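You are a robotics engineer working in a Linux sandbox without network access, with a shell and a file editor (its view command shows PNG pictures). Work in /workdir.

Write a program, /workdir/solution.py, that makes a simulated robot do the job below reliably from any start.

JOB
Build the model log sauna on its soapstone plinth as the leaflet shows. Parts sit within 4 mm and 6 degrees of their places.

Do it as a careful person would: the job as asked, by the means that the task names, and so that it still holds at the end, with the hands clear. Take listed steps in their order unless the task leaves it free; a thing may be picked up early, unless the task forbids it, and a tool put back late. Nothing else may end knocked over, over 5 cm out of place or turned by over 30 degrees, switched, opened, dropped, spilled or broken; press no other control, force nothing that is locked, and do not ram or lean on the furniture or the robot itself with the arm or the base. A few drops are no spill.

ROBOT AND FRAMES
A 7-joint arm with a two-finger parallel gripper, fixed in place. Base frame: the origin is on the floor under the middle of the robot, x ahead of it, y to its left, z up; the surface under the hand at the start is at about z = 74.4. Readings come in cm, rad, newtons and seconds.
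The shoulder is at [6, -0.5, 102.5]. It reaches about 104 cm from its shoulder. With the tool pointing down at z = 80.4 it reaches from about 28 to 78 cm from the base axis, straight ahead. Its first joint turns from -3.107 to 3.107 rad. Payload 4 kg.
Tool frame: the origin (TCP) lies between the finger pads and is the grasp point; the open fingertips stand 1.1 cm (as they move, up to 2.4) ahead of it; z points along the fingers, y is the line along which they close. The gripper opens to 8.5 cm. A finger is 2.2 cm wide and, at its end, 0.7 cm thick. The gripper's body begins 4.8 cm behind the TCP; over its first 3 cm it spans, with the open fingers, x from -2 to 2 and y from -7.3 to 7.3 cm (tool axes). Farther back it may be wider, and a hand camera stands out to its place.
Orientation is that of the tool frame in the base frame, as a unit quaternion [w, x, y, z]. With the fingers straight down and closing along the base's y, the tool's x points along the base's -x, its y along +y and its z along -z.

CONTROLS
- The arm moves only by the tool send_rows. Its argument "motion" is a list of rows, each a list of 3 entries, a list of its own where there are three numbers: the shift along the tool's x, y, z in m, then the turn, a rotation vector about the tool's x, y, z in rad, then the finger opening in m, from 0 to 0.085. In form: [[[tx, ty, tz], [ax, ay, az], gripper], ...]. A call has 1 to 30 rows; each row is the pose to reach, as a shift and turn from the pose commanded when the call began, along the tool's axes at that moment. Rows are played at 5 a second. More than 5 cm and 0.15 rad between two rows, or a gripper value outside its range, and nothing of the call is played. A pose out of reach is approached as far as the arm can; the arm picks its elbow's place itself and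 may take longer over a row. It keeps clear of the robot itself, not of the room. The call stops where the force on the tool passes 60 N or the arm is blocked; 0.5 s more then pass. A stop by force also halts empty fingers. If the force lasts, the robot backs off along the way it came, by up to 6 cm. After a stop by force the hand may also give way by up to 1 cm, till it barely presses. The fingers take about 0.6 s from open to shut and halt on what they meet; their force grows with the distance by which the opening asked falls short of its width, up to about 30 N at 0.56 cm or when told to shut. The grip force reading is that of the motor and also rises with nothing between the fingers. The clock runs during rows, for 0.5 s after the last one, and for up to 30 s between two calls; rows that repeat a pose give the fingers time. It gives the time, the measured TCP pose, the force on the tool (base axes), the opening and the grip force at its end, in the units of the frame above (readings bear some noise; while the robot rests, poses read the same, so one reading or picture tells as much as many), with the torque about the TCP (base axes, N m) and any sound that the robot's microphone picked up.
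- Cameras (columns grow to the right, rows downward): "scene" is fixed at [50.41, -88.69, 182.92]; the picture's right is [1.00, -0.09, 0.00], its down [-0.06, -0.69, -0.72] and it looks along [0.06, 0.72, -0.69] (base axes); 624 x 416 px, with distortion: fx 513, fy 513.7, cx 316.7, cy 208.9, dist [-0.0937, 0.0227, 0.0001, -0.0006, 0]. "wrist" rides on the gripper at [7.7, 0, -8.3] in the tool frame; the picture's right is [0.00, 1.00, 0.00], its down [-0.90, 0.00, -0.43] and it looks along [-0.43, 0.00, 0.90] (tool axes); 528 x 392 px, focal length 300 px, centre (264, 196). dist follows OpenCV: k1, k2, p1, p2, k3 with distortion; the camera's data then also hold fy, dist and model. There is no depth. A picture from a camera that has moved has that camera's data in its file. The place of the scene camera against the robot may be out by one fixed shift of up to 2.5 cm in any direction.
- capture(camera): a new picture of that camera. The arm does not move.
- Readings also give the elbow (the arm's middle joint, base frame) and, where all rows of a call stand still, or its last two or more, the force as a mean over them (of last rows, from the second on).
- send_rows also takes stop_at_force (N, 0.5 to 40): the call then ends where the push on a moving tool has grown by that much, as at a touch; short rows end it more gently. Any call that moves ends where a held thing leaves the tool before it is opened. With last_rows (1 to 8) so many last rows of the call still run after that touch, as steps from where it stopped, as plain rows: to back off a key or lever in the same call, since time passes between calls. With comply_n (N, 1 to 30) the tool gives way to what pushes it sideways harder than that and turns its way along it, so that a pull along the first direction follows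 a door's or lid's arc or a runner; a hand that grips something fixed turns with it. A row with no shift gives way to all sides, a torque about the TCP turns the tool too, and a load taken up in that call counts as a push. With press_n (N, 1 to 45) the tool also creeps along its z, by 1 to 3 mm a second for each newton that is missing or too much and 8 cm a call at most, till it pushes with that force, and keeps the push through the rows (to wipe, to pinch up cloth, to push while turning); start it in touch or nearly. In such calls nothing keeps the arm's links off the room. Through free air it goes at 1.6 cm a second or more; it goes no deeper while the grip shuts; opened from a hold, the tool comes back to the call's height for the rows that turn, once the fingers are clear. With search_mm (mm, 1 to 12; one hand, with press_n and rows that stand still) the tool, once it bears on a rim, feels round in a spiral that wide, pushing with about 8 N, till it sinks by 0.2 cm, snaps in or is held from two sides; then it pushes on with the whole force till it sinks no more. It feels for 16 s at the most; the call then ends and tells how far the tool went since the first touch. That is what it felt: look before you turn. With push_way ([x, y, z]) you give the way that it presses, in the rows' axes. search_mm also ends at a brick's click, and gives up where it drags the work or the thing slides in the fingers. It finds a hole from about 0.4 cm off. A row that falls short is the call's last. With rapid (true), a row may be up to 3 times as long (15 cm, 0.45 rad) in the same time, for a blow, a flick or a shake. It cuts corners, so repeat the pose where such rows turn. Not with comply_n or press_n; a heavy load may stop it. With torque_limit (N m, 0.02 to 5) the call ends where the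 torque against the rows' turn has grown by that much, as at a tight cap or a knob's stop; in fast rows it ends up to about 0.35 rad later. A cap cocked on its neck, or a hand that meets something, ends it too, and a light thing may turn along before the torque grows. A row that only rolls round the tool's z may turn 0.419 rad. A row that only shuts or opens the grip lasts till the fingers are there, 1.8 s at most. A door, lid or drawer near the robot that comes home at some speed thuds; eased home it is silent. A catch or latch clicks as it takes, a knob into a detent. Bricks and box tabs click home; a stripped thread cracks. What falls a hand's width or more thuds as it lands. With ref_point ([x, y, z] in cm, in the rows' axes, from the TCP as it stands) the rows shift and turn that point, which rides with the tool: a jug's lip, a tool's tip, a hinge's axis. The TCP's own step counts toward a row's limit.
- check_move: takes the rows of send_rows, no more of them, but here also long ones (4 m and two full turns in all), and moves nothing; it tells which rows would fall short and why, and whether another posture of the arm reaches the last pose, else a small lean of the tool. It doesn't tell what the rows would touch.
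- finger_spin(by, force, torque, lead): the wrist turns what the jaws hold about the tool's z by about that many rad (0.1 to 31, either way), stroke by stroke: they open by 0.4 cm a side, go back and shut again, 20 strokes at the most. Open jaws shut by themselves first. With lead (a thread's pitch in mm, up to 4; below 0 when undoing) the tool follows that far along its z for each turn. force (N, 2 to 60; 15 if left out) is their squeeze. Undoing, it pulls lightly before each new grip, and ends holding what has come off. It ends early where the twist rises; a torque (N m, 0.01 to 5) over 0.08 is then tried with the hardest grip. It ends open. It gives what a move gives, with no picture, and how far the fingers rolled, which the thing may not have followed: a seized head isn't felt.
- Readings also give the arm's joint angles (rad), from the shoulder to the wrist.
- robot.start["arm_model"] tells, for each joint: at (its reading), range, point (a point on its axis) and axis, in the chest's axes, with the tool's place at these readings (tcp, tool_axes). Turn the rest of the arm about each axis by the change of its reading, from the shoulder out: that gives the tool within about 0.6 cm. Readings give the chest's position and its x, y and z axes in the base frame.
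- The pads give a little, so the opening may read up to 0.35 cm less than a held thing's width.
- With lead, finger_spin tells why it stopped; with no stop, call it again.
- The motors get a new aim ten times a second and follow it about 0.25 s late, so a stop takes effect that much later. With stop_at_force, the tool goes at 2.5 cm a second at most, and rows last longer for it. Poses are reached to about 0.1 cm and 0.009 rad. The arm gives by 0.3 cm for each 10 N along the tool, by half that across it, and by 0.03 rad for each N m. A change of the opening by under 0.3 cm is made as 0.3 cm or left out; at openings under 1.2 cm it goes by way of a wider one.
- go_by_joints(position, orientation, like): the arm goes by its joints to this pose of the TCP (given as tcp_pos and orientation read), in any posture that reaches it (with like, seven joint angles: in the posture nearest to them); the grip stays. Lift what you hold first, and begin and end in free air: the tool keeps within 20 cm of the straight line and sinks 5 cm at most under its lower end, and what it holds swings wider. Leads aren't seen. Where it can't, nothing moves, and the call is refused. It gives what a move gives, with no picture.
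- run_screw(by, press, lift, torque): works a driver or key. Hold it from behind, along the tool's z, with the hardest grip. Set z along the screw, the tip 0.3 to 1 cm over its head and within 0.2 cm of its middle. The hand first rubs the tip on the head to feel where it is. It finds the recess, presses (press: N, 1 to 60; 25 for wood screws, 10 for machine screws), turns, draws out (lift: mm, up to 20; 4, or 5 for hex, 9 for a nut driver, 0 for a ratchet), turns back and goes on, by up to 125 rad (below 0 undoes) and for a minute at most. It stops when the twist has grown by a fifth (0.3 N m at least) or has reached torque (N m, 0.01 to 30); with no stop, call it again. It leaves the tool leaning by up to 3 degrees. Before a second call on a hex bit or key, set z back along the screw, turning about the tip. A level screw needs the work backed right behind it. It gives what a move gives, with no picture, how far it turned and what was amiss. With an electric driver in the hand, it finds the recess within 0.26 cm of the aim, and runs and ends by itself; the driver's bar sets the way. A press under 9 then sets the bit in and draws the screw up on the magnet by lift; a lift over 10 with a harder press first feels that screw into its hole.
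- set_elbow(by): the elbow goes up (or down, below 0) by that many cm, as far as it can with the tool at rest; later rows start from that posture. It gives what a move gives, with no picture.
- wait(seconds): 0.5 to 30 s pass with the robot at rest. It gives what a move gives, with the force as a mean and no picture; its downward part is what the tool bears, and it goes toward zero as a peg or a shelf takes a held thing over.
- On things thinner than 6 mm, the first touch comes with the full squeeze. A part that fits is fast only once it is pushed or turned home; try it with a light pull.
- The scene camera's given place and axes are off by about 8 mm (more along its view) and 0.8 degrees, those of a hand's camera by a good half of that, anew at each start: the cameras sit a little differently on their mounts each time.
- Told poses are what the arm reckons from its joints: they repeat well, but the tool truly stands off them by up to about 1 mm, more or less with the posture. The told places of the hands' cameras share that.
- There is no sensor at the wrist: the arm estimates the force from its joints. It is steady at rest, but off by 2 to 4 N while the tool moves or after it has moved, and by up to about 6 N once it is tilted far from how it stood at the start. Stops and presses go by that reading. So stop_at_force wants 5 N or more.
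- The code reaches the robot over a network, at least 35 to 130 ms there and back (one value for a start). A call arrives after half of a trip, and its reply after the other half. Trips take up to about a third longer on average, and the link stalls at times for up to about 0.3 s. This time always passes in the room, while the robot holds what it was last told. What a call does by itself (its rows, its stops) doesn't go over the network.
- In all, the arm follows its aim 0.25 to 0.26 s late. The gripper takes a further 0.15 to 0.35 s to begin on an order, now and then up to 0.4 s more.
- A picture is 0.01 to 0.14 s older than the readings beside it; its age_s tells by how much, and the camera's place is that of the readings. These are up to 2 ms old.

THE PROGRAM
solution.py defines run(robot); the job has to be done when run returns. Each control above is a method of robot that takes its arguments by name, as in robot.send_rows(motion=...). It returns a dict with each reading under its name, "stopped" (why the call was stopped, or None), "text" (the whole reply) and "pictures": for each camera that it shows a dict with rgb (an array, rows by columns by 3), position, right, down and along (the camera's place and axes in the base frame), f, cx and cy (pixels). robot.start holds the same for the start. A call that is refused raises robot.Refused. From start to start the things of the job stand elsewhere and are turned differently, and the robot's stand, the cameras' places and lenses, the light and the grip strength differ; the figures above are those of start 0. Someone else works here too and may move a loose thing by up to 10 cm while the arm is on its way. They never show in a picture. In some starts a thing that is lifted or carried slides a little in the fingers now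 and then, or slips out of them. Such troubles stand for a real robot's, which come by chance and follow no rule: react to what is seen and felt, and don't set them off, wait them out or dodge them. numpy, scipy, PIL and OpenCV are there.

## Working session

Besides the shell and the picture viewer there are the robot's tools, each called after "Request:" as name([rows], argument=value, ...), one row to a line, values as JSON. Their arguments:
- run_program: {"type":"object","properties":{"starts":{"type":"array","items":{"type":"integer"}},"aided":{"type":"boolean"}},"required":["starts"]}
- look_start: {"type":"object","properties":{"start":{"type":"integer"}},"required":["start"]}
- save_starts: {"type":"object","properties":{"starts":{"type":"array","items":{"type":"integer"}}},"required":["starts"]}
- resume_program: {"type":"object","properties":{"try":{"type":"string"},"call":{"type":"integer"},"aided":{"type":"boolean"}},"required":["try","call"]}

Start 0 reads:
time: 0.0
tcp_pos: [38.61, 20.14, 105.82]
orientation: [0.0, -0.002, 1.0, -0.001]
wrist_force: [0.0, 0.0, 0.0]
moment: [0.0, 0.0, 0.0]
finger_gap: 8.5
grip_force: 0.1
joint angles: [0.056, 0.237, -0.628, 1.597, 0.143, 1.354, 2.443]
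elbow: [15.49, -0.11, 143.49]
chest position: [0.0, -0.01, 102.46]
chest axes: [[1.0, 0.0, 0.0], [0.0, 1.0, 0.0], [0.0, 0.0, 1.0]]
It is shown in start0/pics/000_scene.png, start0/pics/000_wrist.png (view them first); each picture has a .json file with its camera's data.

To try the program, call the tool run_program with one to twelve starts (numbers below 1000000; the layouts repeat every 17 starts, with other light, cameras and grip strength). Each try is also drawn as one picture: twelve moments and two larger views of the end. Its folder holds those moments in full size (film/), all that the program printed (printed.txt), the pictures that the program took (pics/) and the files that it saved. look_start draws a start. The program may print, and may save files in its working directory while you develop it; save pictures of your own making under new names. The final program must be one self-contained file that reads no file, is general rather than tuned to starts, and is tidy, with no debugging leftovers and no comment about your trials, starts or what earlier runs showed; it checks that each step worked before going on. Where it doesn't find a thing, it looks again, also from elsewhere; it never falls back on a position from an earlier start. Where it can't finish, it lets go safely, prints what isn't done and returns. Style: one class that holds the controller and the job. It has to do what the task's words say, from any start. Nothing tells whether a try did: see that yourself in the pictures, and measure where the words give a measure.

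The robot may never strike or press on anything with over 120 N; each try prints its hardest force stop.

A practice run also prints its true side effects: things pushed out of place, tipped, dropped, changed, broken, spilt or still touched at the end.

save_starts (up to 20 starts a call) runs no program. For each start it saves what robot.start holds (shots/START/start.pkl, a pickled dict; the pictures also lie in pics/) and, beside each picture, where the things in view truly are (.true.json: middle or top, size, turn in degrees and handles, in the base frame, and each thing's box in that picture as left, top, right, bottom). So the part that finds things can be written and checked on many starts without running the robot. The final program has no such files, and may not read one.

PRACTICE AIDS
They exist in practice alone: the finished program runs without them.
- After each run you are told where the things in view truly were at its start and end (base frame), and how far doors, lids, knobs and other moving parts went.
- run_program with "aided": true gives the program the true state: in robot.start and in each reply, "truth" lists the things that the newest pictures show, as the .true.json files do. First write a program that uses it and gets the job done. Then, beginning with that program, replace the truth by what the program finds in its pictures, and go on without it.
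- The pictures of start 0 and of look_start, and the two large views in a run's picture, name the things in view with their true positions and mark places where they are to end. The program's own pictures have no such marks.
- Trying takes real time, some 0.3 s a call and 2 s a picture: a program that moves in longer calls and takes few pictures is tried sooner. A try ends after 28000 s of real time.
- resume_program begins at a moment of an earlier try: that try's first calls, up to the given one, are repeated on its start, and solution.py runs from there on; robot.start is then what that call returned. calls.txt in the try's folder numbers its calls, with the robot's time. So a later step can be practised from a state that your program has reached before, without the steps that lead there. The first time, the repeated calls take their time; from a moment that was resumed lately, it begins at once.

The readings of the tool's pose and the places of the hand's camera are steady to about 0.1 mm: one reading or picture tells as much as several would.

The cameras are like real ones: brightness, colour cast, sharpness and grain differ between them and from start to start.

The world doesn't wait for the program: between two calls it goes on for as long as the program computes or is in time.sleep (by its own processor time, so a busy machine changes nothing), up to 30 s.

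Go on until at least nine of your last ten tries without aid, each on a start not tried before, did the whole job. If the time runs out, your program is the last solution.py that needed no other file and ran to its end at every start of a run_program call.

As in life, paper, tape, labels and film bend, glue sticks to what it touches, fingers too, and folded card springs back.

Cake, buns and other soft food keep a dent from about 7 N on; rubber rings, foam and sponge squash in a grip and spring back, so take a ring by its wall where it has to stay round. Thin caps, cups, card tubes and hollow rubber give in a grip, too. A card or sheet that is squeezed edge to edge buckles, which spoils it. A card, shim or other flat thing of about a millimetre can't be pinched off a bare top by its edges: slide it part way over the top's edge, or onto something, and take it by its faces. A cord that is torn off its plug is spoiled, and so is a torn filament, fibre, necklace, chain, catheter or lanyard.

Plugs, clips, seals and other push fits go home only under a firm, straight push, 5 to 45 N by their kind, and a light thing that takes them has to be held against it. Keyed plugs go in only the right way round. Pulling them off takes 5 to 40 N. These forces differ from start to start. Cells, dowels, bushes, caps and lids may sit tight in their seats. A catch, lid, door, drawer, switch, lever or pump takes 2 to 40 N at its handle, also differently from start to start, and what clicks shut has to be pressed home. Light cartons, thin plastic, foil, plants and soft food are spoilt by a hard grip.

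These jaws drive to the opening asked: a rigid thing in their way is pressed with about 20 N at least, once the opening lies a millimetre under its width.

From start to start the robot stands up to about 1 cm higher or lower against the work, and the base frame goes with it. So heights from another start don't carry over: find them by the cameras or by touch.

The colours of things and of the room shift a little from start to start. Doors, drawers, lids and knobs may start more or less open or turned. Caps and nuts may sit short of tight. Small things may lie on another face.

```bash
cd /workdir; ls -laR . | head -50; cat start0/pics/*.json
```

```text
.:
total 16
drwxr-xr-x  4 agent agent 4096 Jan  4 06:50 .
drwxr-xr-x 22 root  root  4096 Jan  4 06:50 ..
drwxr-xr-x  2 agent agent 4096 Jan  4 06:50 pics
drwxr-xr-x  3 agent agent 4096 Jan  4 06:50 start0

./pics:
total 8
drwxr-xr-x 2 agent agent 4096 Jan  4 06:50 .
drwxr-xr-x 4 agent agent 4096 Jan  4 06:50 ..

./start0:
total 12
drwxr-xr-x 3 agent agent 4096 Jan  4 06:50 .
drwxr-xr-x 4 agent agent 4096 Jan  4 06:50 ..
drwxr-xr-x 2 agent agent 4096 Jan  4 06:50 pics

./start0/pics:
total 756
drwxr-xr-x 2 agent agent   4096 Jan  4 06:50 .
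drwxr-xr-x 3 agent agent   4096 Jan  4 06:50 ..
-rw-r--r-- 1 agent agent    274 Jan  1  1970 000_scene.json
-rw-r--r-- 1 agent agent 446497 Jan  1  1970 000_scene.png
-rw-r--r-- 1 agent agent    194 Jan  1  1970 000_wrist.json
-rw-r--r-- 1 agent agent 305130 Jan  1  1970 000_wrist.png
{"position": [50.41, -88.69, 182.92], "right": [0.996, -0.0893, 0.0], "down": [-0.0616, -0.687, -0.7241], "along": [0.0647, 0.7212, -0.6897], "f": 513.0, "cx": 316.7, "cy": 208.9, "fy": 513.7, "dist": [-0.0937, 0.0227, 0.0001, -0.0006, 0], "model": "radial", "age_s": 0.051}{"position": [30.88, 20.11, 114.08], "right": [-0.0019, 1.0, -0.0002], "down": [0.9022, 0.0018, 0.4313], "along": [0.4313, 0.0006, -0.9023], "f": 299.5, "cx": 264.0, "cy": 196.0, "age_s": 0.037}
```

View /workdir/start0/pics/000_scene.png

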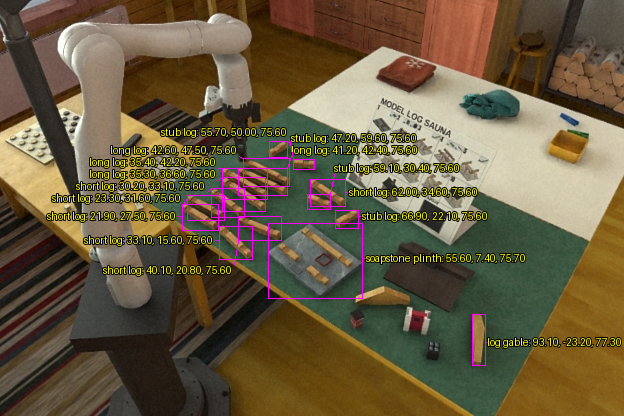

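View /workdir/start0/pics/000_wrist.png

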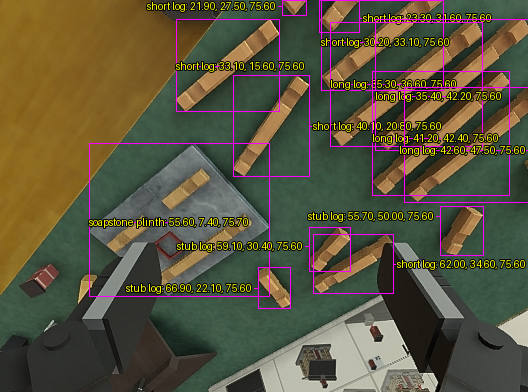

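Request:
save_starts(starts=[0,1,2,3,4,5,6,7,8,9,10,11,12,13,14,15,16])

```text
shots/0: start.pkl, pics/000_scene.true.json, pics/000_wrist.true.json
shots/1: start.pkl, pics/000_scene.true.json, pics/000_wrist.true.json
shots/2: start.pkl, pics/000_scene.true.json, pics/000_wrist.true.json
shots/3: start.pkl, pics/000_scene.true.json, pics/000_wrist.true.json
shots/4: start.pkl, pics/000_scene.true.json, pics/000_wrist.true.json
shots/5: start.pkl, pics/000_scene.true.json, pics/000_wrist.true.json
shots/6: start.pkl, pics/000_scene.true.json, pics/000_wrist.true.json
shots/7: start.pkl, pics/000_scene.true.json, pics/000_wrist.true.json
shots/8: start.pkl, pics/000_scene.true.json, pics/000_wrist.true.json
shots/9: start.pkl, pics/000_scene.true.json, pics/000_wrist.true.json
shots/10: start.pkl, pics/000_scene.true.json, pics/000_wrist.true.json
shots/11: start.pkl, pics/000_scene.true.json, pics/000_wrist.true.json
shots/12: start.pkl, pics/000_scene.true.json, pics/000_wrist.true.json
shots/13: start.pkl, pics/000_scene.true.json, pics/000_wrist.true.json
shots/14: start.pkl, pics/000_scene.true.json, pics/000_wrist.true.json
shots/15: start.pkl, pics/000_scene.true.json, pics/000_wrist.true.json
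shots/16: start.pkl, pics/000_scene.true.json, pics/000_wrist.true.json
```

```bash
cd /workdir; nproc; free -g; python3 -c "import cv2, scipy, numpy, sys; print(cv2.__version__, scipy.__version__, numpy.__version__, sys.version)"; pip list 2>/dev/null
```

```text
2
               total        used        free      shared  buff/cache   available
Mem:               3           0           3           0           0           3
Swap:              0           0           0
4.12.0 1.16.1 2.3.5 3.13.15 (main, Aug  5 2026, 12:25:43) [GCC 15.3.0]
```

```bash
cd /workdir; ls -R shots/0; cat shots/0/pics/000_scene.true.json; echo; cat shots/0/pics/000_wrist.true.json; python3 -c "
import pickle
s=pickle.load(open('shots/0/start.pkl','rb'))
for k,v in s.items():
    if k=='pictures':
        for c,p in v.items():
            print(c,{a:(b if a!='rgb' else b.shape) for a,b in p.items()})
    else: print(k,v)
"
```

```text
shots/0:
pics
start.pkl

shots/0/pics:
000_scene.json
000_scene.png
000_scene.true.json
000_wrist.json
000_wrist.png
000_wrist.true.json
{"time_s": 0.0, "things": [{"name": "soapstone plinth", "centre": [55.6, 7.4, 75.7], "size": [21.6, 16.5, 2.7], "yaw": -51.0, "tilt": 0, "foot_top_z": [74.4, 77.0], "box": [268, 223, 362, 298]}, {"name": "short log", "centre": [21.9, 27.5, 75.6], "size": [14.0, 1.8, 2.5], "yaw": -43.0, "tilt": 0, "foot_top_z": [74.4, 76.9], "box": [182, 204, 218, 230]}, {"name": "short log", "centre": [33.1, 15.6, 75.6], "size": [14.0, 1.8, 2.5], "yaw": -53.0, "tilt": 0, "foot_top_z": [74.4, 76.9], "box": [219, 226, 252, 259]}, {"name": "short log", "centre": [23.3, 31.6, 75.6], "size": [14.0, 1.8, 2.5], "yaw": -41.0, "tilt": 0, "foot_top_z": [74.4, 76.9], "box": [187, 195, 224, 220]}, {"name": "short log", "centre": [40.1, 20.8, 75.6], "size":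 [14.0, 1.8, 2.5], "yaw": -34.0, "tilt": 0, "foot_top_z": [74.4, 76.9], "box": [238, 216, 281, 240]}, {"name": "short log", "centre": [30.2, 33.1, 75.6], "size": [14.0, 1.8, 2.5], "yaw": -50.0, "tilt": 0, "foot_top_z": [74.4, 76.9], "box": [211, 188, 244, 217]}, {"name": "short log", "centre": [62.0, 34.6, 75.6], "size": [14.0, 1.8, 2.5], "yaw": -51.0, "tilt": 0, "foot_top_z": [74.4, 76.9], "box": [310, 179, 345, 206]}, {"name": "long log", "centre": [35.3, 36.6, 75.6], "size": [19.0, 1.8, 2.5], "yaw": -48.0, "tilt": 0, "foot_top_z": [74.4, 76.9], "box": [222, 177, 265, 211]}, {"name": "long log", "centre": [35.4, 42.2, 75.6], "size": [19.0, 1.8, 2.5], "yaw": -44.0, "tilt": 0, "foot_top_z": [74.4, 76.9], "box": [222, 168, 267, 199]}, {"name": "long log", "centre": [41.2, 42.4, 75.6], "size": [19.0, 1.8, 2.5], "yaw": -39.0, "tilt": 0, "foot_top_z": [74.4, 76.9], "box": [238, 168, 287, 195]}, {"name": "long log", "centre": [42.6, 47.5, 75.6], "size": [19.0, 1.8, 2.5], "yaw": -42.0, "tilt": 0, "foot_top_z": [74.4, 76.9], "box": [243, 158, 289, 186]}, {"name": "stub log", "centre": [59.1, 30.4, 75.6], "size": [7.2, 1.8, 2.5], "yaw": -34.0, "tilt": 0, "foot_top_z": [74.4, 76.9], "box": [307, 194, 330, 209]}, {"name": "stub log", "centre": [47.2, 59.6, 75.6], "size": [7.2, 1.8, 2.5], "yaw": -138.0, "tilt": 0, "foot_top_z": [74.4, 76.9], "box": [269, 141, 287, 157]}, {"name": "stub log", "centre": [55.7, 50.0, 75.6], "size": [7.2, 1.8, 2.5], "yaw": -14.0, "tilt": 0, "foot_top_z": [74.4, 76.9], "box": [293, 159, 314, 169]}, {"name": "stub log", "centre": [66.9, 22.1, 75.6], "size": [7.2, 1.8, 2.5], "yaw": 33.0, "tilt": 0, "foot_top_z": [74.4, 76.9], "box": [335, 210, 358, 228]}, {"name": "log gable", "centre": [93.1, -23.2, 77.3], "size": [14.0, 1.8, 5.9], "yaw": -108.0, "tilt":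 0, "foot_top_z": [74.4, 80.2], "box": [472, 314, 485, 365]}]}
{"time_s": 0.0, "things": [{"name": "soapstone plinth", "centre": [55.6, 7.4, 75.7], "size": [21.6, 16.5, 2.7], "yaw": -51.0, "tilt": 0, "foot_top_z": [74.4, 77.0], "box": [89, 143, 269, 296]}, {"name": "short log", "centre": [21.9, 27.5, 75.6], "size": [14.0, 1.8, 2.5], "yaw": -43.0, "tilt": 0, "foot_top_z": [74.4, 76.9], "box": [282, 0, 306, 15]}, {"name": "short log", "centre": [33.1, 15.6, 75.6], "size": [14.0, 1.8, 2.5], "yaw": -53.0, "tilt": 0, "foot_top_z": [74.4, 76.9], "box": [176, 19, 279, 111]}, {"name": "short log", "centre": [23.3, 31.6, 75.6], "size": [14.0, 1.8, 2.5], "yaw": -41.0, "tilt": 0, "foot_top_z": [74.4, 76.9], "box": [319, 0, 359, 32]}, {"name": "short log", "centre": [40.1, 20.8, 75.6], "size": [14.0, 1.8, 2.5], "yaw": -34.0, "tilt": 0, "foot_top_z": [74.4, 76.9], "box": [233, 75, 309, 176]}, {"name": "short log", "centre": [30.2, 33.1, 75.6], "size": [14.0, 1.8, 2.5], "yaw": -50.0, "tilt": 0, "foot_top_z": [74.4, 76.9], "box": [321, 0, 443, 90]}, {"name": "short log", "centre": [62.0, 34.6, 75.6], "size": [14.0, 1.8, 2.5], "yaw": -51.0, "tilt": 0, "foot_top_z": [74.4, 76.9], "box": [313, 234, 393, 293]}, {"name": "long log", "centre": [35.3, 36.6, 75.6], "size": [19.0, 1.8, 2.5], "yaw": -48.0, "tilt": 0, "foot_top_z": [74.4, 76.9], "box": [330, 22, 482, 146]}, {"name": "long log", "centre": [35.4, 42.2, 75.6], "size": [19.0, 1.8, 2.5], "yaw": -44.0, "tilt": 0, "foot_top_z": [74.4, 76.9], "box": [375, 19, 528, 150]}, {"name": "long log", "centre": [41.2, 42.4, 75.6], "size": [19.0, 1.8, 2.5], "yaw": -39.0, "tilt": 0, "foot_top_z": [74.4, 76.9], "box": [372, 71, 509, 195]}, {"name": "long log", "centre": [42.6, 47.5, 75.6], "size": [19.0, 1.8, 2.5], "yaw": -42.0, "tilt": 0, "foot_top_z":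 [74.4, 76.9], "box": [404, 87, 528, 202]}, {"name": "stub log", "centre": [59.1, 30.4, 75.6], "size": [7.2, 1.8, 2.5], "yaw": -34.0, "tilt": 0, "foot_top_z": [74.4, 76.9], "box": [309, 227, 350, 271]}, {"name": "stub log", "centre": [47.2, 59.6, 75.6], "size": [7.2, 1.8, 2.5], "yaw": -138.0, "tilt": 0, "foot_top_z": [74.4, 76.9]}, {"name": "stub log", "centre": [55.7, 50.0, 75.6], "size": [7.2, 1.8, 2.5], "yaw": -14.0, "tilt": 0, "foot_top_z": [74.4, 76.9], "box": [440, 206, 483, 255]}, {"name": "stub log", "centre": [66.9, 22.1, 75.6], "size": [7.2, 1.8, 2.5], "yaw": 33.0, "tilt": 0, "foot_top_z": [74.4, 76.9], "box": [258, 267, 290, 308]}, {"name": "log gable", "centre": [93.1, -23.2, 77.3], "size": [14.0, 1.8, 5.9], "yaw": -108.0, "tilt": 0, "foot_top_z": [74.4, 80.2]}]}stopped None
text time: 0.0
tcp_pos: [38.61, 20.14, 105.82]
orientation: [0.0, -0.002, 1.0, -0.001]
wrist_force: [0.0, 0.0, 0.0]
moment: [0.0, 0.0, 0.0]
finger_gap: 8.5
grip_force: 0.1
joint angles: [0.056, 0.237, -0.628, 1.597, 0.143, 1.354, 2.443]
elbow: [15.49, -0.11, 143.49]
chest position: [0.0, -0.01, 102.46]
chest axes: [[1.0, 0.0, 0.0], [0.0, 1.0, 0.0], [0.0, 0.0, 1.0]]
time 0.0
tcp_pos [38.61, 20.14, 105.82]
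orientation [0.0, -0.002, 1.0, -0.001]
wrist_force [0.0, 0.0, 0.0]
moment [0.0, 0.0, 0.0]
finger_gap 8.5
grip_force 0.1
joint angles [0.056, 0.237, -0.628, 1.597, 0.143, 1.354, 2.443]
elbow [15.49, -0.11, 143.49]
chest position [0.0, -0.01, 102.46]
chest axes [[1.0, 0.0, 0.0], [0.0, 1.0, 0.0], [0.0, 0.0, 1.0]]
scene {'position': array([ 50.41, -88.69, 182.92]), 'right': array([ 0.996 , -0.0893,  0.    ]), 'down': array([-0.0616, -0.687 , -0.7241]), 'along': array([ 0.0647,  0.7212, -0.6897]), 'f': 513.0, 'cx': 316.7, 'cy': 208.9, 'fy': 513.7, 'dist': array([-0.0937,  0.0227,  0.0001, -0.0006,  0.    ]), 'model': 'radial', 'age_s': 0.051, 'rgb': (416, 624, 3)}
wrist {'position': array([ 30.88,  20.11, 114.08]), 'right': array([-1.9e-03,  1.0e+00, -2.0e-04]), 'down': array([0.9022, 0.0018, 0.4313]), 'along': array([ 4.313e-01,  6.000e-04, -9.023e-01]), 'f': 299.5, 'cx': 264.0, 'cy': 196.0, 'age_s': 0.037, 'rgb': (392, 528, 3)}
arm_model {'at': [0.05603, 0.23719, -0.62745, 1.59698, 0.14294, 1.3542, 2.44433], 'range': [[-3.05433, 3.05433], [-2.19911, 2.19911], [-3.05433, 3.05433], [0.03491, 2.53073], [-3.05433, 3.05433], [-2.04204, 2.04204], [-3.05433, 3.05433]], 'point': [[6.0, 0.0, -12.84], [6.03, -0.54, 0.0], [11.0, -0.9, 20.45], [15.55, -0.13, 40.99], [30.71, 13.49, 36.58], [38.61, 20.18, 34.29], [38.6, 20.17, 17.55]], 'axis': [[0.0, 0.0, 1.0], [-0.0559, 0.9984, 0.0], [-0.2347, -0.0131, -0.972], [-0.615, 0.7763, 0.138], [-0.7464, -0.6296, 0.2157], [-0.645, 0.7642, -0.0011], [-0.0001, 0.0013, 1.0]], 'slides': [False, False, False, False, False, False, False], 'tcp': [38.6, 20.15, 3.34], 'tool_axes': [[-1.0, -0.0037, -0.0001], [-0.0037, 1.0, -0.0013], [0.0001, -0.0013, -1.0]]}
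```

```bash
cd /workdir; mkdir -p v; python3 -c "
import cv2, numpy as np
for i in [0,1,2,3]:
    a=cv2.imread(f'shots/{i}/pics/000_scene.png')
    cv2.imwrite(f'v/s{i}.png',cv2.resize(a,None,fx=2.5,fy=2.5,interpolation=cv2.INTER_CUBIC))
for n,rr in enumerate([range(0,6),range(6,12),range(11,17)]):
    ims=[cv2.imread(f'shots/{i}/pics/000_scene.png') for i in rr]
    print([i.shape for i in ims])
    cv2.imwrite(f'v/m{n}.png',np.vstack([np.hstack(ims[:3]),np.hstack(ims[3:])]))
"
```

```text
[(416, 624, 3), (416, 624, 3), (416, 624, 3), (416, 624, 3), (416, 624, 3), (416, 624, 3)]
[(416, 624, 3), (416, 624, 3), (416, 624, 3), (416, 624, 3), (416, 624, 3), (416, 624, 3)]
[(416, 624, 3), (416, 624, 3), (416, 624, 3), (416, 624, 3), (416, 624, 3), (416, 624, 3)]
```

View /workdir/v/s0.png

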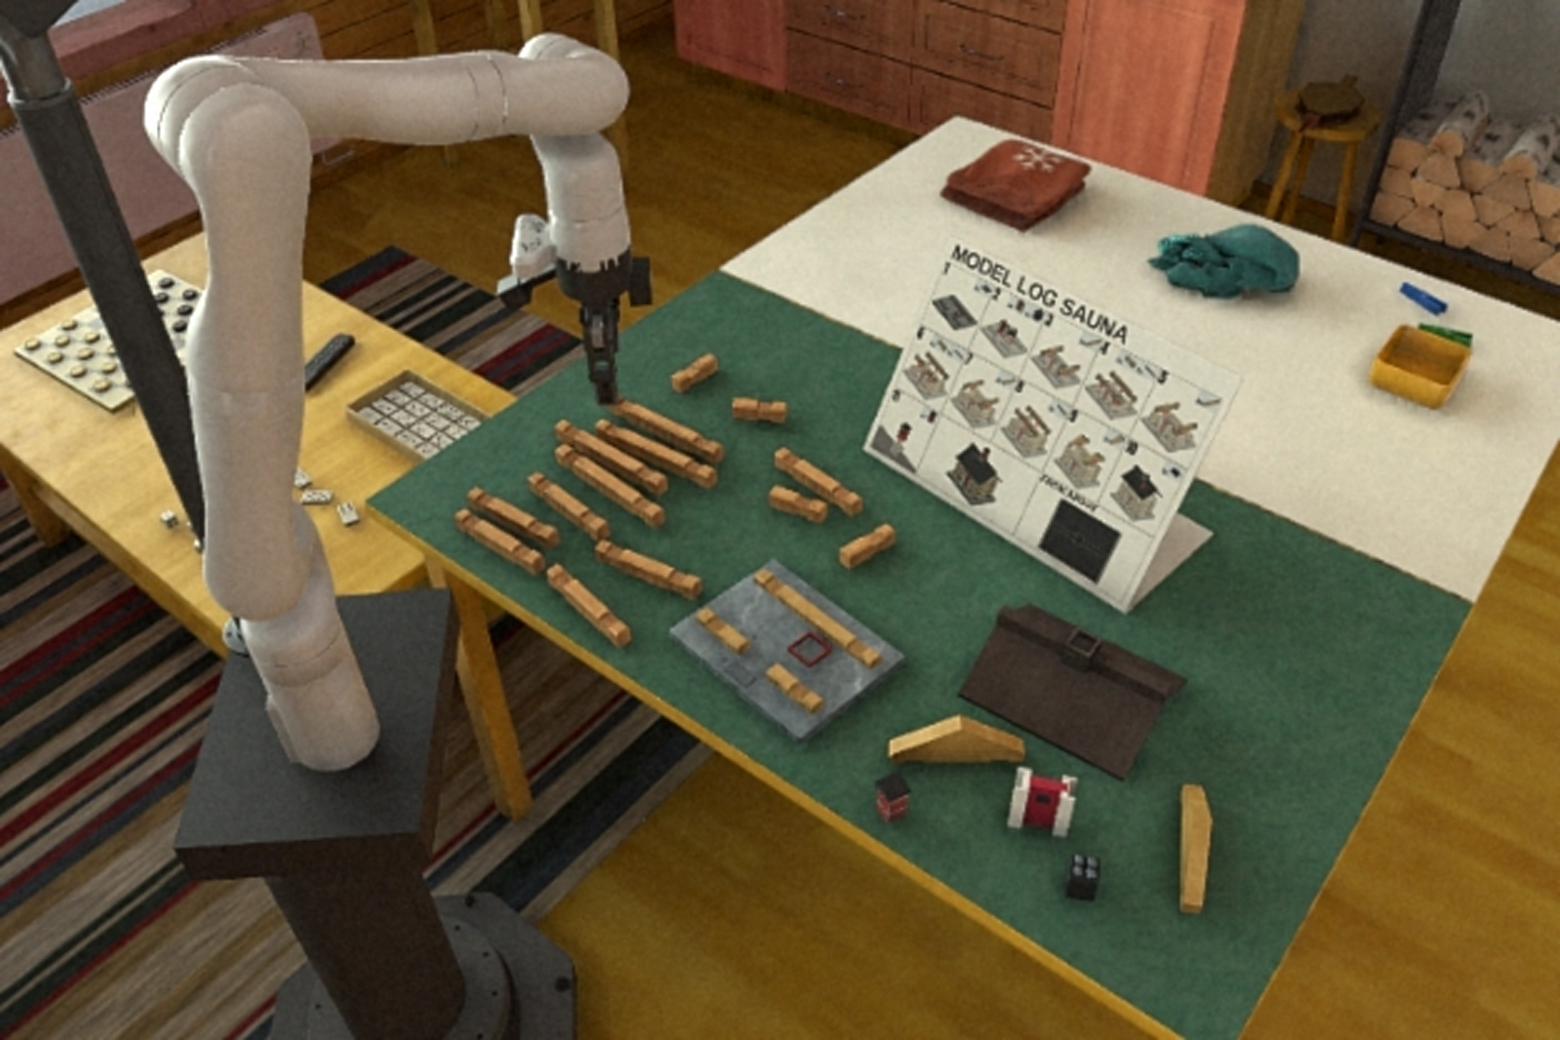

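View /workdir/v/m0.png

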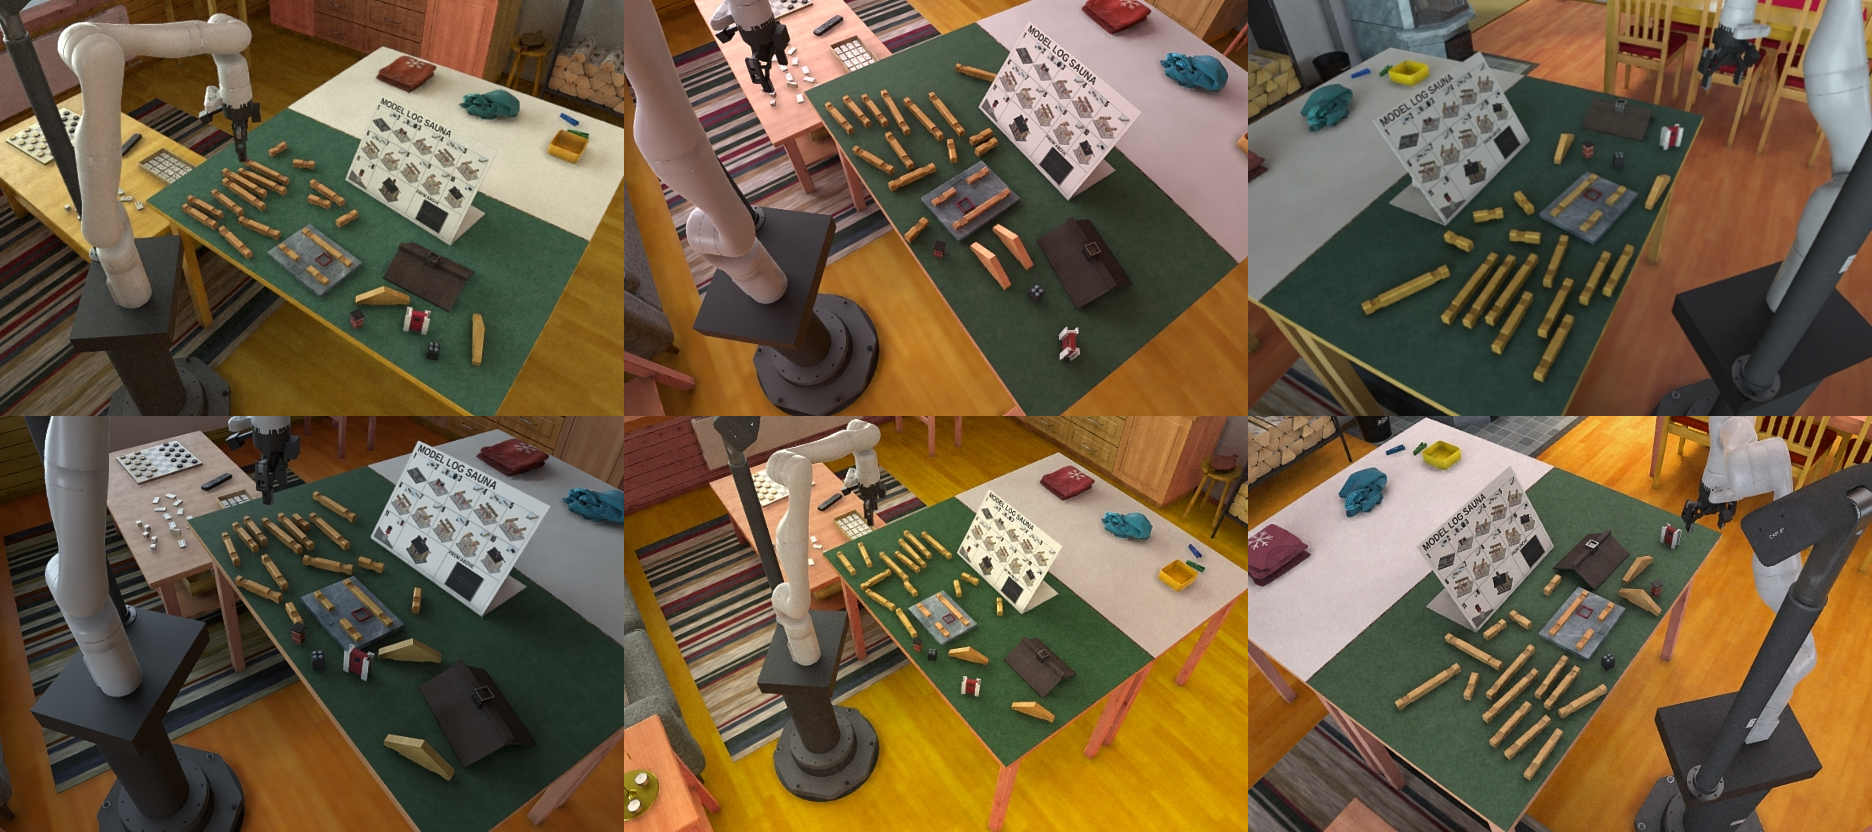

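View /workdir/v/m1.png

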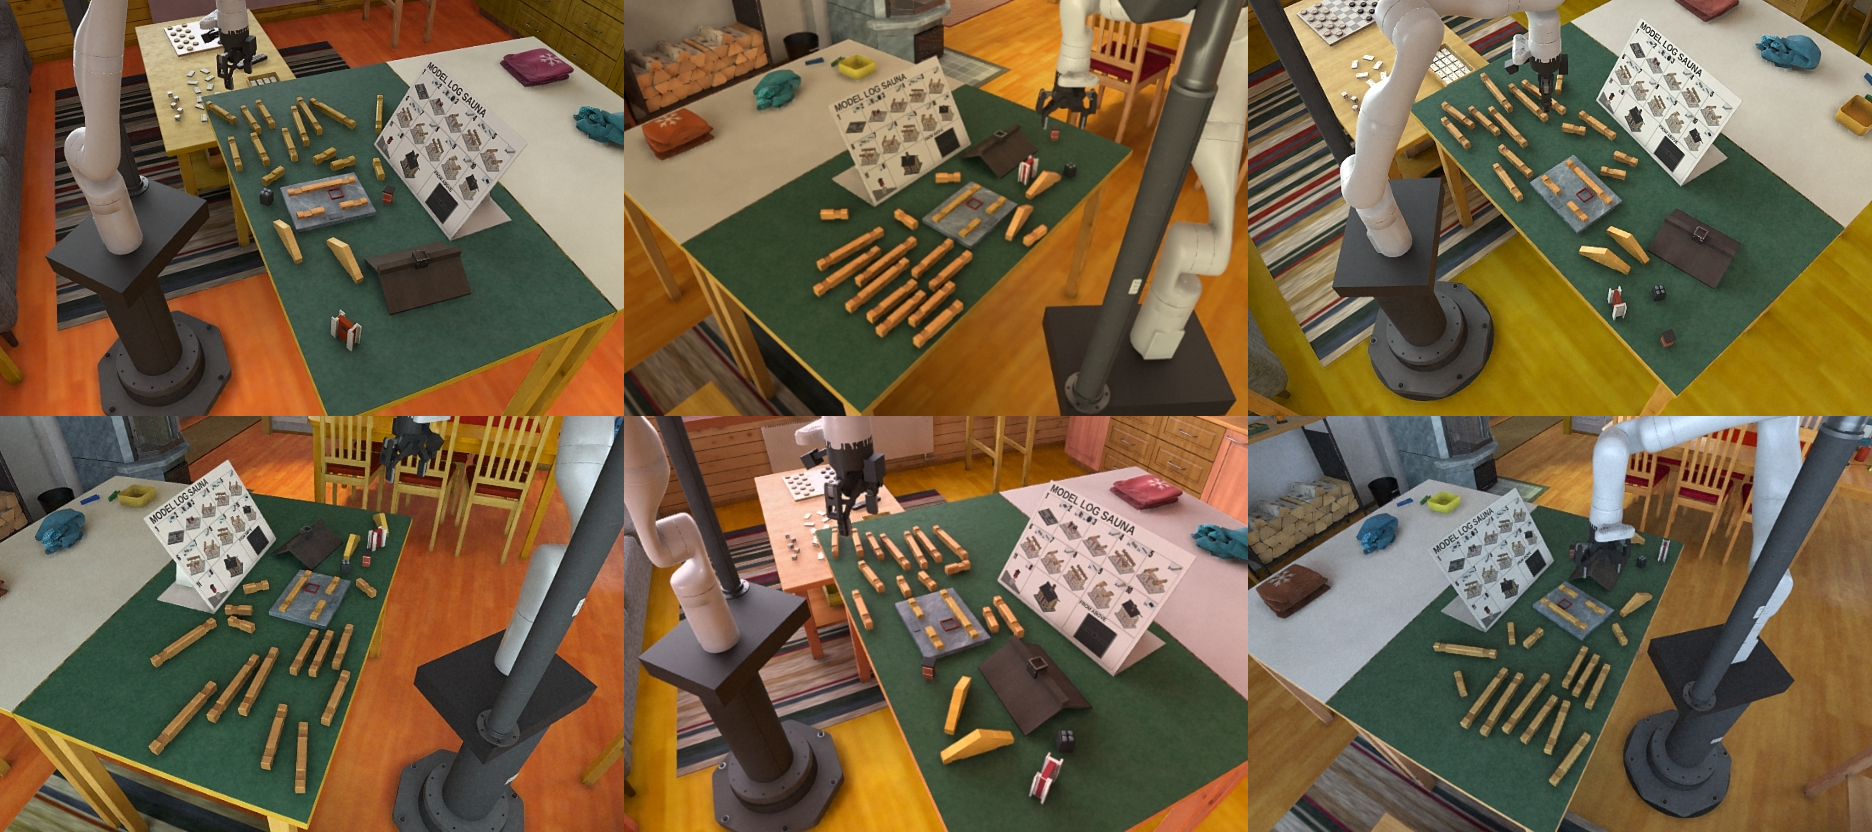

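View /workdir/v/m2.png

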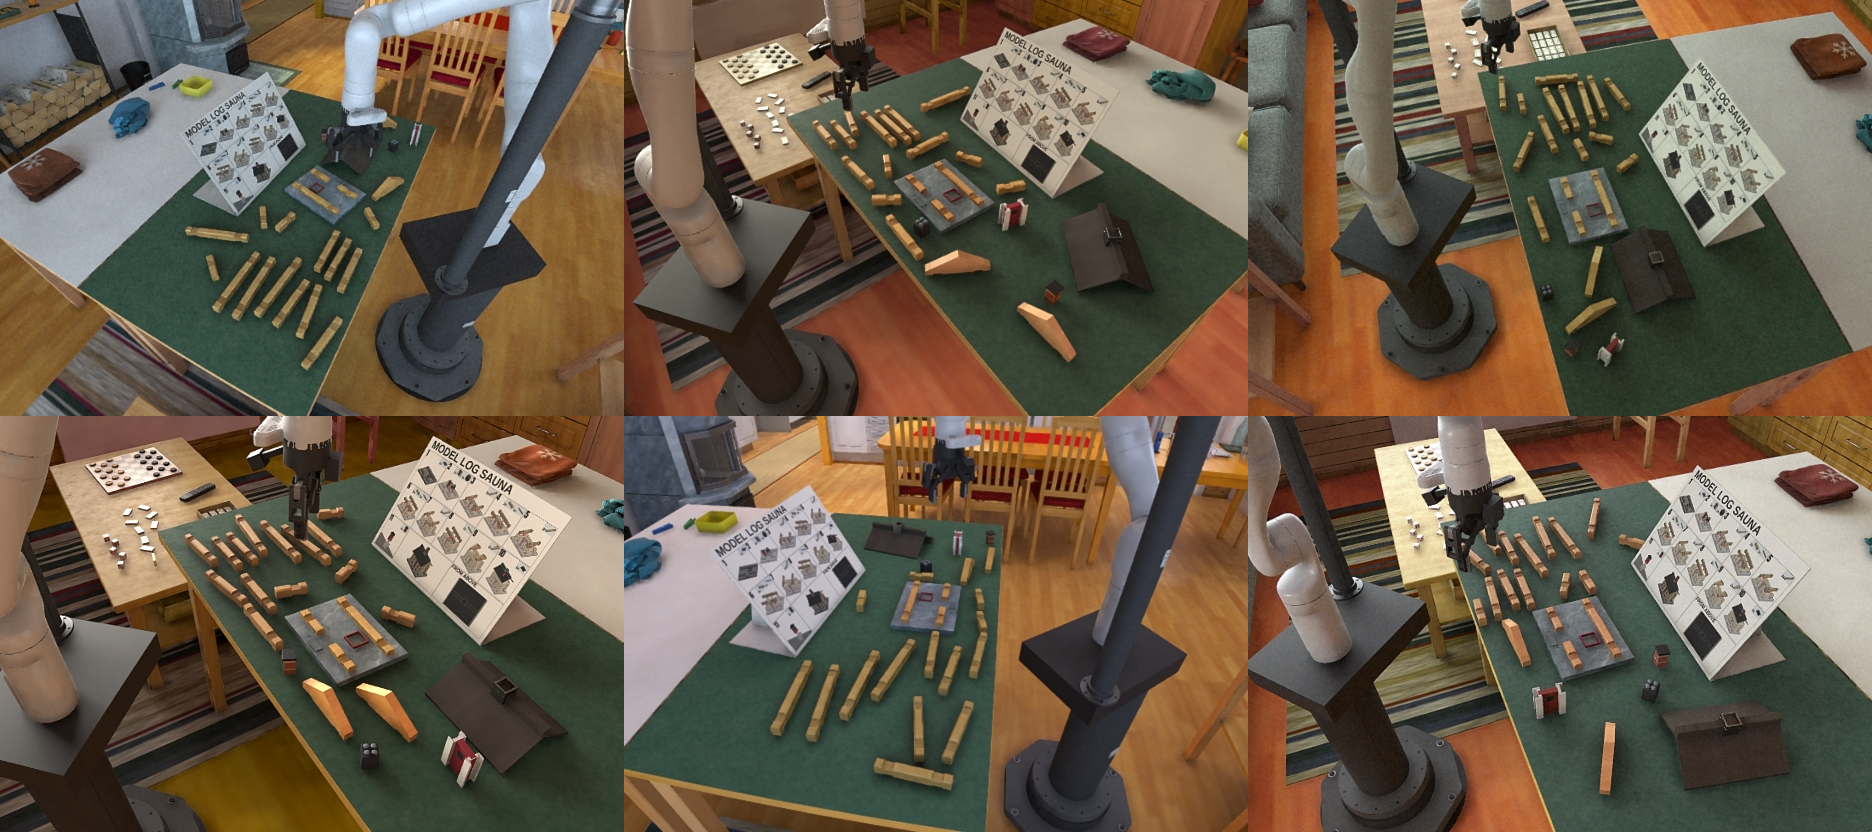

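```bash
cd /workdir; python3 -c "
import json,pickle,collections,numpy as np
for i in range(17):
    s=pickle.load(open(f'shots/{i}/start.pkl','rb'))
    t=json.load(open(f'shots/{i}/pics/000_scene.true.json'))['things']
    c=collections.Counter(x['name'] for x in t)
    p=[x for x in t if 'plinth' in x['name']][0]
    r=[np.hypot(x['centre'][0]-6,x['centre'][1]) for x in t]
    print(i,s['tcp_pos'],s['chest position'],s['pictures']['wrist']['f'],p['centre'],p['yaw'],p['foot_top_z'],'r %.0f %.0f'%(min(r),max(r)),dict(c), [x['tilt'] for x in t if x['tilt']])
seen=set()
for i in range(17):
    t=json.load(open(f'shots/{i}/pics/000_scene.true.json'))['things']
    for x in t:
        k=(x['name'],tuple(x['size']))
        if k not in seen: seen.add(k); print(i,x)
"
```

```text
0 [38.61, 20.14, 105.82] [0.0, -0.01, 102.46] 299.5 [55.6, 7.4, 75.7] -51.0 [74.4, 77.0] r 31 90 {'soapstone plinth': 1, 'short log': 6, 'long log': 4, 'stub log': 4, 'log gable': 1} []
1 [5.94, 37.12, 107.7] [0.0, 0.01, 102.47] 299.5 [52.6, 31.8, 74.7] -136.0 [73.3, 76.0] r 39 94 {'soapstone plinth': 1, 'short log': 6, 'long log': 4, 'stub log': 4, 'log gable': 1} []
2 [53.77, -7.91, 100.78] [-0.0, 0.01, 102.48] 299.5 [49.2, 28.5, 74.6] -55.0 [73.3, 76.0] r 37 82 {'soapstone plinth': 1, 'short log': 6, 'long log': 4, 'stub log': 4, 'log gable': 1} []
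3 [31.2, 36.09, 104.6] [-0.01, 0.01, 102.49] 299.5 [49.8, 34.3, 75.3] -42.0 [74.0, 76.7] r 40 85 {'soapstone plinth': 1, 'short log': 6, 'long log': 4, 'stub log': 4, 'log gable': 1} []
4 [26.91, 37.25, 108.06] [-0.01, 0.0, 102.47] 299.5 [52.5, 20.8, 75.2] -50.0 [73.8, 76.5] r 35 74 {'soapstone plinth': 1, 'short log': 6, 'long log': 4, 'stub log': 4, 'log gable': 1} []
5 [54.34, -1.76, 99.41] [-0.0, -0.01, 102.47] 299.5 [47.5, 34.0, 76.3] -45.0 [75.0, 77.6] r 43 84 {'soapstone plinth': 1, 'short log': 6, 'long log': 4, 'stub log': 4, 'log gable': 1} []
6 [16.19, 43.05, 100.54] [-0.01, 0.0, 102.48] 299.5 [46.4, 34.4, 76.3] 43.0 [75.0, 77.6] r 41 87 {'soapstone plinth': 1, 'short log': 6, 'long log': 4, 'stub log': 4, 'log gable': 1} []
7 [53.15, 14.01, 100.07] [-0.0, 0.0, 102.49] 299.5 [48.3, 36.8, 75.8] -41.0 [74.5, 77.1] r 38 85 {'soapstone plinth': 1, 'short log': 6, 'long log': 4, 'stub log': 4, 'log gable': 1} []
8 [48.09, 25.25, 102.11] [0.01, -0.01, 102.47] 299.5 [55.6, 14.5, 75.3] -53.0 [74.0, 76.6] r 35 75 {'soapstone plinth': 1, 'short log': 6, 'long log': 4, 'stub log': 4, 'log gable': 1} []
9 [44.81, 10.1, 108.85] [-0.01, 0.01, 102.48] 299.5 [50.7, 33.0, 75.9] -48.0 [74.5, 77.2] r 42 81 {'soapstone plinth': 1, 'short log': 6, 'long log': 4, 'stub log': 4, 'log gable': 1} []
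10 [44.82, 10.47, 109.1] [-0.01, -0.03, 102.47] 299.5 [53.9, 25.9, 75.5] -44.0 [74.2, 76.9] r 35 71 {'soapstone plinth': 1, 'short log': 6, 'long log': 4, 'stub log': 4, 'log gable': 1} []
11 [24.5, 37.03, 97.64] [-0.0, 0.0, 102.51] 299.5 [35.0, 41.2, 74.9] 33.0 [73.6, 76.2] r 32 80 {'soapstone plinth': 1, 'short log': 6, 'long log': 4, 'stub log': 4, 'log gable': 1} []
12 [25.05, 38.57, 98.18] [0.01, -0.02, 102.47] 299.5 [46.4, 36.2, 75.1] -39.0 [73.8, 76.4] r 41 85 {'soapstone plinth': 1, 'short log': 6, 'long log': 4, 'stub log': 4, 'log gable': 1} []
13 [17.59, 42.4, 104.61] [0.01, 0.0, 102.47] 299.5 [49.1, 28.0, 76.2] -50.0 [74.8, 77.5] r 37 80 {'soapstone plinth': 1, 'short log': 6, 'long log': 4, 'stub log': 4, 'log gable': 1} []
14 [46.69, 27.81, 101.0] [0.0, 0.01, 102.49] 299.5 [54.0, 29.8, 74.3] -48.0 [73.0, 75.7] r 42 85 {'soapstone plinth': 1, 'short log': 6, 'long log': 4, 'stub log': 4, 'log gable': 1} []
15 [48.16, 25.23, 102.2] [0.01, 0.0, 102.46] 299.5 [40.2, 35.6, 75.9] -38.0 [74.6, 77.2] r 34 79 {'soapstone plinth': 1, 'short log': 6, 'long log': 4, 'stub log': 4, 'log gable': 1} []
16 [39.76, 14.88, 100.3] [0.02, 0.01, 102.48] 299.5 [55.3, 27.1, 74.7] -45.0 [73.3, 76.0] r 34 81 {'soapstone plinth': 1, 'short log': 6, 'long log': 4, 'stub log': 4, 'log gable': 1} []
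0 {'name': 'soapstone plinth', 'centre': [55.6, 7.4, 75.7], 'size': [21.6, 16.5, 2.7], 'yaw': -51.0, 'tilt': 0, 'foot_top_z': [74.4, 77.0], 'box': [268, 223, 362, 298]}
0 {'name': 'short log', 'centre': [21.9, 27.5, 75.6], 'size': [14.0, 1.8, 2.5], 'yaw': -43.0, 'tilt': 0, 'foot_top_z': [74.4, 76.9], 'box': [182, 204, 218, 230]}
0 {'name': 'long log', 'centre': [35.3, 36.6, 75.6], 'size': [19.0, 1.8, 2.5], 'yaw': -48.0, 'tilt': 0, 'foot_top_z': [74.4, 76.9], 'box': [222, 177, 265, 211]}
0 {'name': 'stub log', 'centre': [59.1, 30.4, 75.6], 'size': [7.2, 1.8, 2.5], 'yaw': -34.0, 'tilt': 0, 'foot_top_z': [74.4, 76.9], 'box': [307, 194, 330, 209]}
0 {'name': 'log gable', 'centre': [93.1, -23.2, 77.3], 'size': [14.0, 1.8, 5.9], 'yaw': -108.0, 'tilt': 0, 'foot_top_z': [74.4, 80.2], 'box': [472, 314, 485, 365]}
```

```bash
cd /workdir; cat > tools.py <<'E'
import numpy as np, cv2, json, pickle
def loadpic(path):
    d=json.load(open(path.replace('.png','.json')))
    for k in ('position','right','down','along'): d[k]=np.array(d[k],float)
    d['rgb']=cv2.imread(path)[:,:,::-1].copy()
    return d
def ray(p,uv):
    uv=np.atleast_2d(np.array(uv,float))
    K=np.array([[p['f'],0,p['cx']],[0,p.get('fy',p['f']),p['cy']],[0,0,1]])
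    n=cv2.undistortPoints(uv.reshape(-1,1,2),K,np.array(p.get('dist',[0]*5),float)).reshape(-1,2)
    return n[:,:1]*p['right']+n[:,1:]*p['down']+p['along']
def onz(p,uv,z):
    r=ray(p,uv); return p['position']+r*((z-p['position'][2])/r[:,2:])
def proj(p,X):
    X=np.atleast_2d(np.array(X,float))-p['position']
    c=np.stack([X@p['right'],X@p['down'],X@p['along']],1)
    K=np.array([[p['f'],0,p['cx']],[0,p.get('fy',p['f']),p['cy']],[0,0,1]])
    return cv2.projectPoints(c,np.zeros(3),np.zeros(3),K,np.array(p.get('dist',[0]*5),float))[0].reshape(-1,2)
E
python3 -c "
from tools import *
p=loadpic('shots/0/pics/000_scene.png')
for n,uv,z in [('leafL',(865,450),74.4),('leafR',(1127,612),74.4),('back',(1212,535),74.4),('roof',(1083,640),80),('gable',(958,745),76),('chim',(893,800),76),('door',(1042,805),77),('stove',(1083,880),76),('matc',(368,500),74.4),('matc',(722,272),74.4),('matc',(1470,603),74.4)]:
    print(n,onz(p,np.array(uv)/2.5,z))
for z in (95,100,105): print(onz(p,np.array([(950,238),(1243,378)])/2.5,z))
p=loadpic('shots/4/pics/000_scene.png')
for n,uv,z in [('leafL',(958-624,560-416),73.8),('leafR',(1020-624,613-416),73.8),('roof',(1043-624,653-416),80),('gable',(968-624,656-416),76),('chim',(917-624,646-416),76),('door',(970-624,686-416),77),('stove',(932-624,654-416),76),('gable',(1033-624,712-416),76)]:
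    print(n,onz(p,np.array(uv),z))
"
```

```text
leafL [[71.32972867 37.52894231 74.4       ]]
leafR [[97.68227038  6.44877127 74.4       ]]
back [[111.75044788  17.92779853  74.4       ]]
roof [[89.39910816 -1.96517495 80.        ]]
gable [[ 74.48314581 -11.38562011  76.        ]]
chim [[ 66.86539467 -17.40208608  76.        ]]
door [[ 81.17844013 -20.05038433  77.        ]]
stove [[ 83.47001354 -28.05607359  76.        ]]
matc [[ 7.69410983 33.61427888 74.4       ]]
matc [[54.84520723 81.6866499  74.4       ]]
matc [[139.12865242   3.89344745  74.4       ]]
[[ 84.03921167  54.91586443  95.        ]
 [112.2165924   22.43525476  95.        ]]
[[ 82.12672238  46.7490159  100.        ]
 [108.7016588   16.11557467 100.        ]]
[[ 80.21423309  38.58216738 105.        ]
 [105.1867252    9.79589457 105.        ]]
leafL [[58.07867465 55.10485709 73.8       ]]
leafR [[82.70821162 26.62348789 73.8       ]]
roof [[88.83824758  2.92658371 80.        ]]
gable [[63.40999332  3.25734277 76.        ]]
chim [[45.31370936  6.63816912 76.        ]]
door [[64.35790518 -9.91394585 77.        ]]
stove [[50.85317818  3.39775099 76.        ]]
gable [[ 84.80369693 -18.12695092  76.        ]]
```

Request:
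look_start(start=4)

```text
time: 0.0
tcp_pos: [26.91, 37.25, 108.06]
orientation: [0.0, -0.001, 1.0, 0.0]
wrist_force: [0.0, 0.0, 0.0]
moment: [0.0, 0.0, 0.0]
finger_gap: 8.51
grip_force: 0.0
joint angles: [1.037, 0.278, -0.028, 1.419, 0.007, 1.445, 2.079]
elbow: [12.31, 9.61, 142.9]
chest position: [-0.01, 0.0, 102.47]
chest axes: [[1.0, -0.0003, 0.0], [0.0003, 1.0, 0.0], [0.0, 0.0, 1.0]]
pictures: runs/002_start4/pics/000_scene.png, runs/002_start4/pics/000_wrist.png
```

View /workdir/runs/002_start4/pics/000_scene.png

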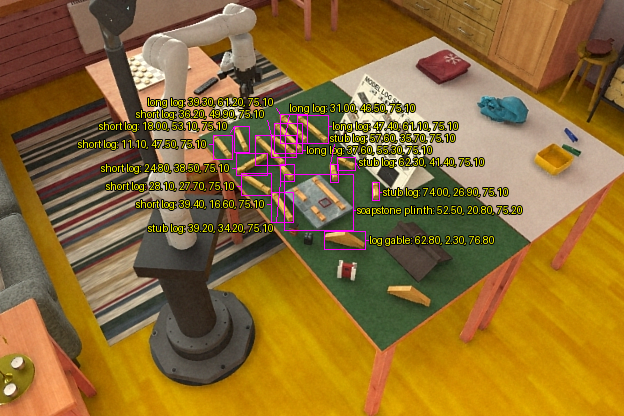

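```bash
cd /workdir; cat > base.py <<'E'
import numpy as np, cv2, pickle
from scipy.spatial.transform import Rotation as Rot
CAM_T=np.array([7.7,0,-8.3])
def down(yaw,lean=0.0):
    # yaw: direction (deg) in which the camera looks; lean: tool tilted that way
    R=np.array([[-1,0,0],[0,1,0],[0,0,-1.]]).T
    return Rot.from_euler('z',yaw,degrees=True).as_matrix()@Rot.from_euler('y',-lean,degrees=True).as_matrix()@R
class B:
    def __init__(s,robot):
        s.r=robot; s.last=robot.start; s.sync(); s.g=min(0.085,robot.start['finger_gap']/100); s.log=[]
    def meas(s):
        q=s.last['orientation']; return np.array(s.last['tcp_pos'],float),Rot.from_quat([q[1],q[2],q[3],q[0]]).as_matrix()
    def sync(s): s.p,s.R=s.meas()
    def row(s,p,R,g):
        return [list(map(float,s.R.T@(p-s.p)/100)),list(map(float,Rot.from_matrix(s.R.T@R).as_rotvec())),float(g)]
    def go(s,p=None,R=None,g=None,step=4.0,hold=0,**kw):
        p=s.p.copy() if p is None else np.array(p,float); R=s.R.copy() if R is None else R
        if g is not None: s.g=g
        rv=Rot.from_matrix(s.R.T@R).as_rotvec(); p0,R0=s.p.copy(),s.R.copy()
        n=int(max(1,np.ceil(np.linalg.norm(p-p0)/step),np.ceil(np.linalg.norm(rv)/0.14)))
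        P=[(p0+(p-p0)*i/n,R0@Rot.from_rotvec(rv*i/n).as_matrix()) for i in range(1,n+1)]
        P+=[P[-1]]*hold
        while P:
            c,P=P[:30],P[30:]
            s.last=s.r.send_rows(motion=[s.row(a,b,s.g) for a,b in c],**kw)
            s.p,s.R=c[-1]
            if s.last['stopped']:
                print('stopped',s.last['stopped']); s.sync(); break
        mp,mR=s.meas()
        e=np.linalg.norm(mp-s.p)
        if e>0.3: print('off',mp-s.p, s.last['text'])
        return s.last
    def look(s,target,yaw,lean,dist,name=''):
        R=down(yaw,lean); al=R@np.array([-0.4313,0,0.9023])
        p=np.array(target)-al*dist-R@CAM_T
        s.go(p,R,hold=1)
        return s.snap(name)
    def snap(s,name='',cam='wrist'):
        c=s.r.capture(camera=cam); 
        s.log.append((name,c,s.p.copy(),s.R.copy()))
        print('snap',name,c.get('time'),np.round(s.p,2),c.get('tcp_pos'),c.get('joint angles'))
        return c
    def save(s): pickle.dump(s.log,open('log.pkl','wb'))
E
cat base.py - > solution.py <<'E'
def run(robot):
    b=B(robot)
    L=np.array([58.1,55.1,73.8]);Rr=np.array([82.7,26.6,73.8])
    u=(Rr-L)/np.linalg.norm(Rr-L); n=np.array([-u[1],u[0],0]); yaw=np.degrees(np.arctan2(n[1],n[0]))
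    up=n*0.49+np.array([0,0,0.87])
    r=b.go(b.p+[0,0,1]); print(r['text']); print(r.keys(), r['pictures'].keys())
    c=b.look((L+Rr)/2+up*16,yaw,33,33,'leaf'); print(c['text']); print(c.keys())
    for v in (21,14,7):
        for a in (7,19,31):
            b.look(L+u*a+up*(v+1.5),yaw,33,19.5,'leaf')
    b.look((L+Rr)/2+up*16,yaw,33,38,'leaf')
    for nm,t in [('plinth',(52.5,20.8,75)),('chim',(45.3,6.6,76)),('stove',(50.8,3.4,76)),('gable',(62.8,2.3,76)),('door',(64.3,-10,76)),('roof',(86,2,77))]:
        y=np.degrees(np.arctan2(t[1],t[0]))
        if nm=='plinth': y=40
        b.look(t,y,-20,27,nm)
        b.look(t,y,0,21,nm)
        b.look(t,y,25,22,nm)
        b.go(b.p+[0,0,8])
    for nm,c,_,_ in b.log: print(nm,[(t['name'],t['centre'],t['size'],t['yaw']) for t in c.get('truth',[]) if ' log' not in t['name']])
    b.save()
E
```

```text
(no output)
```

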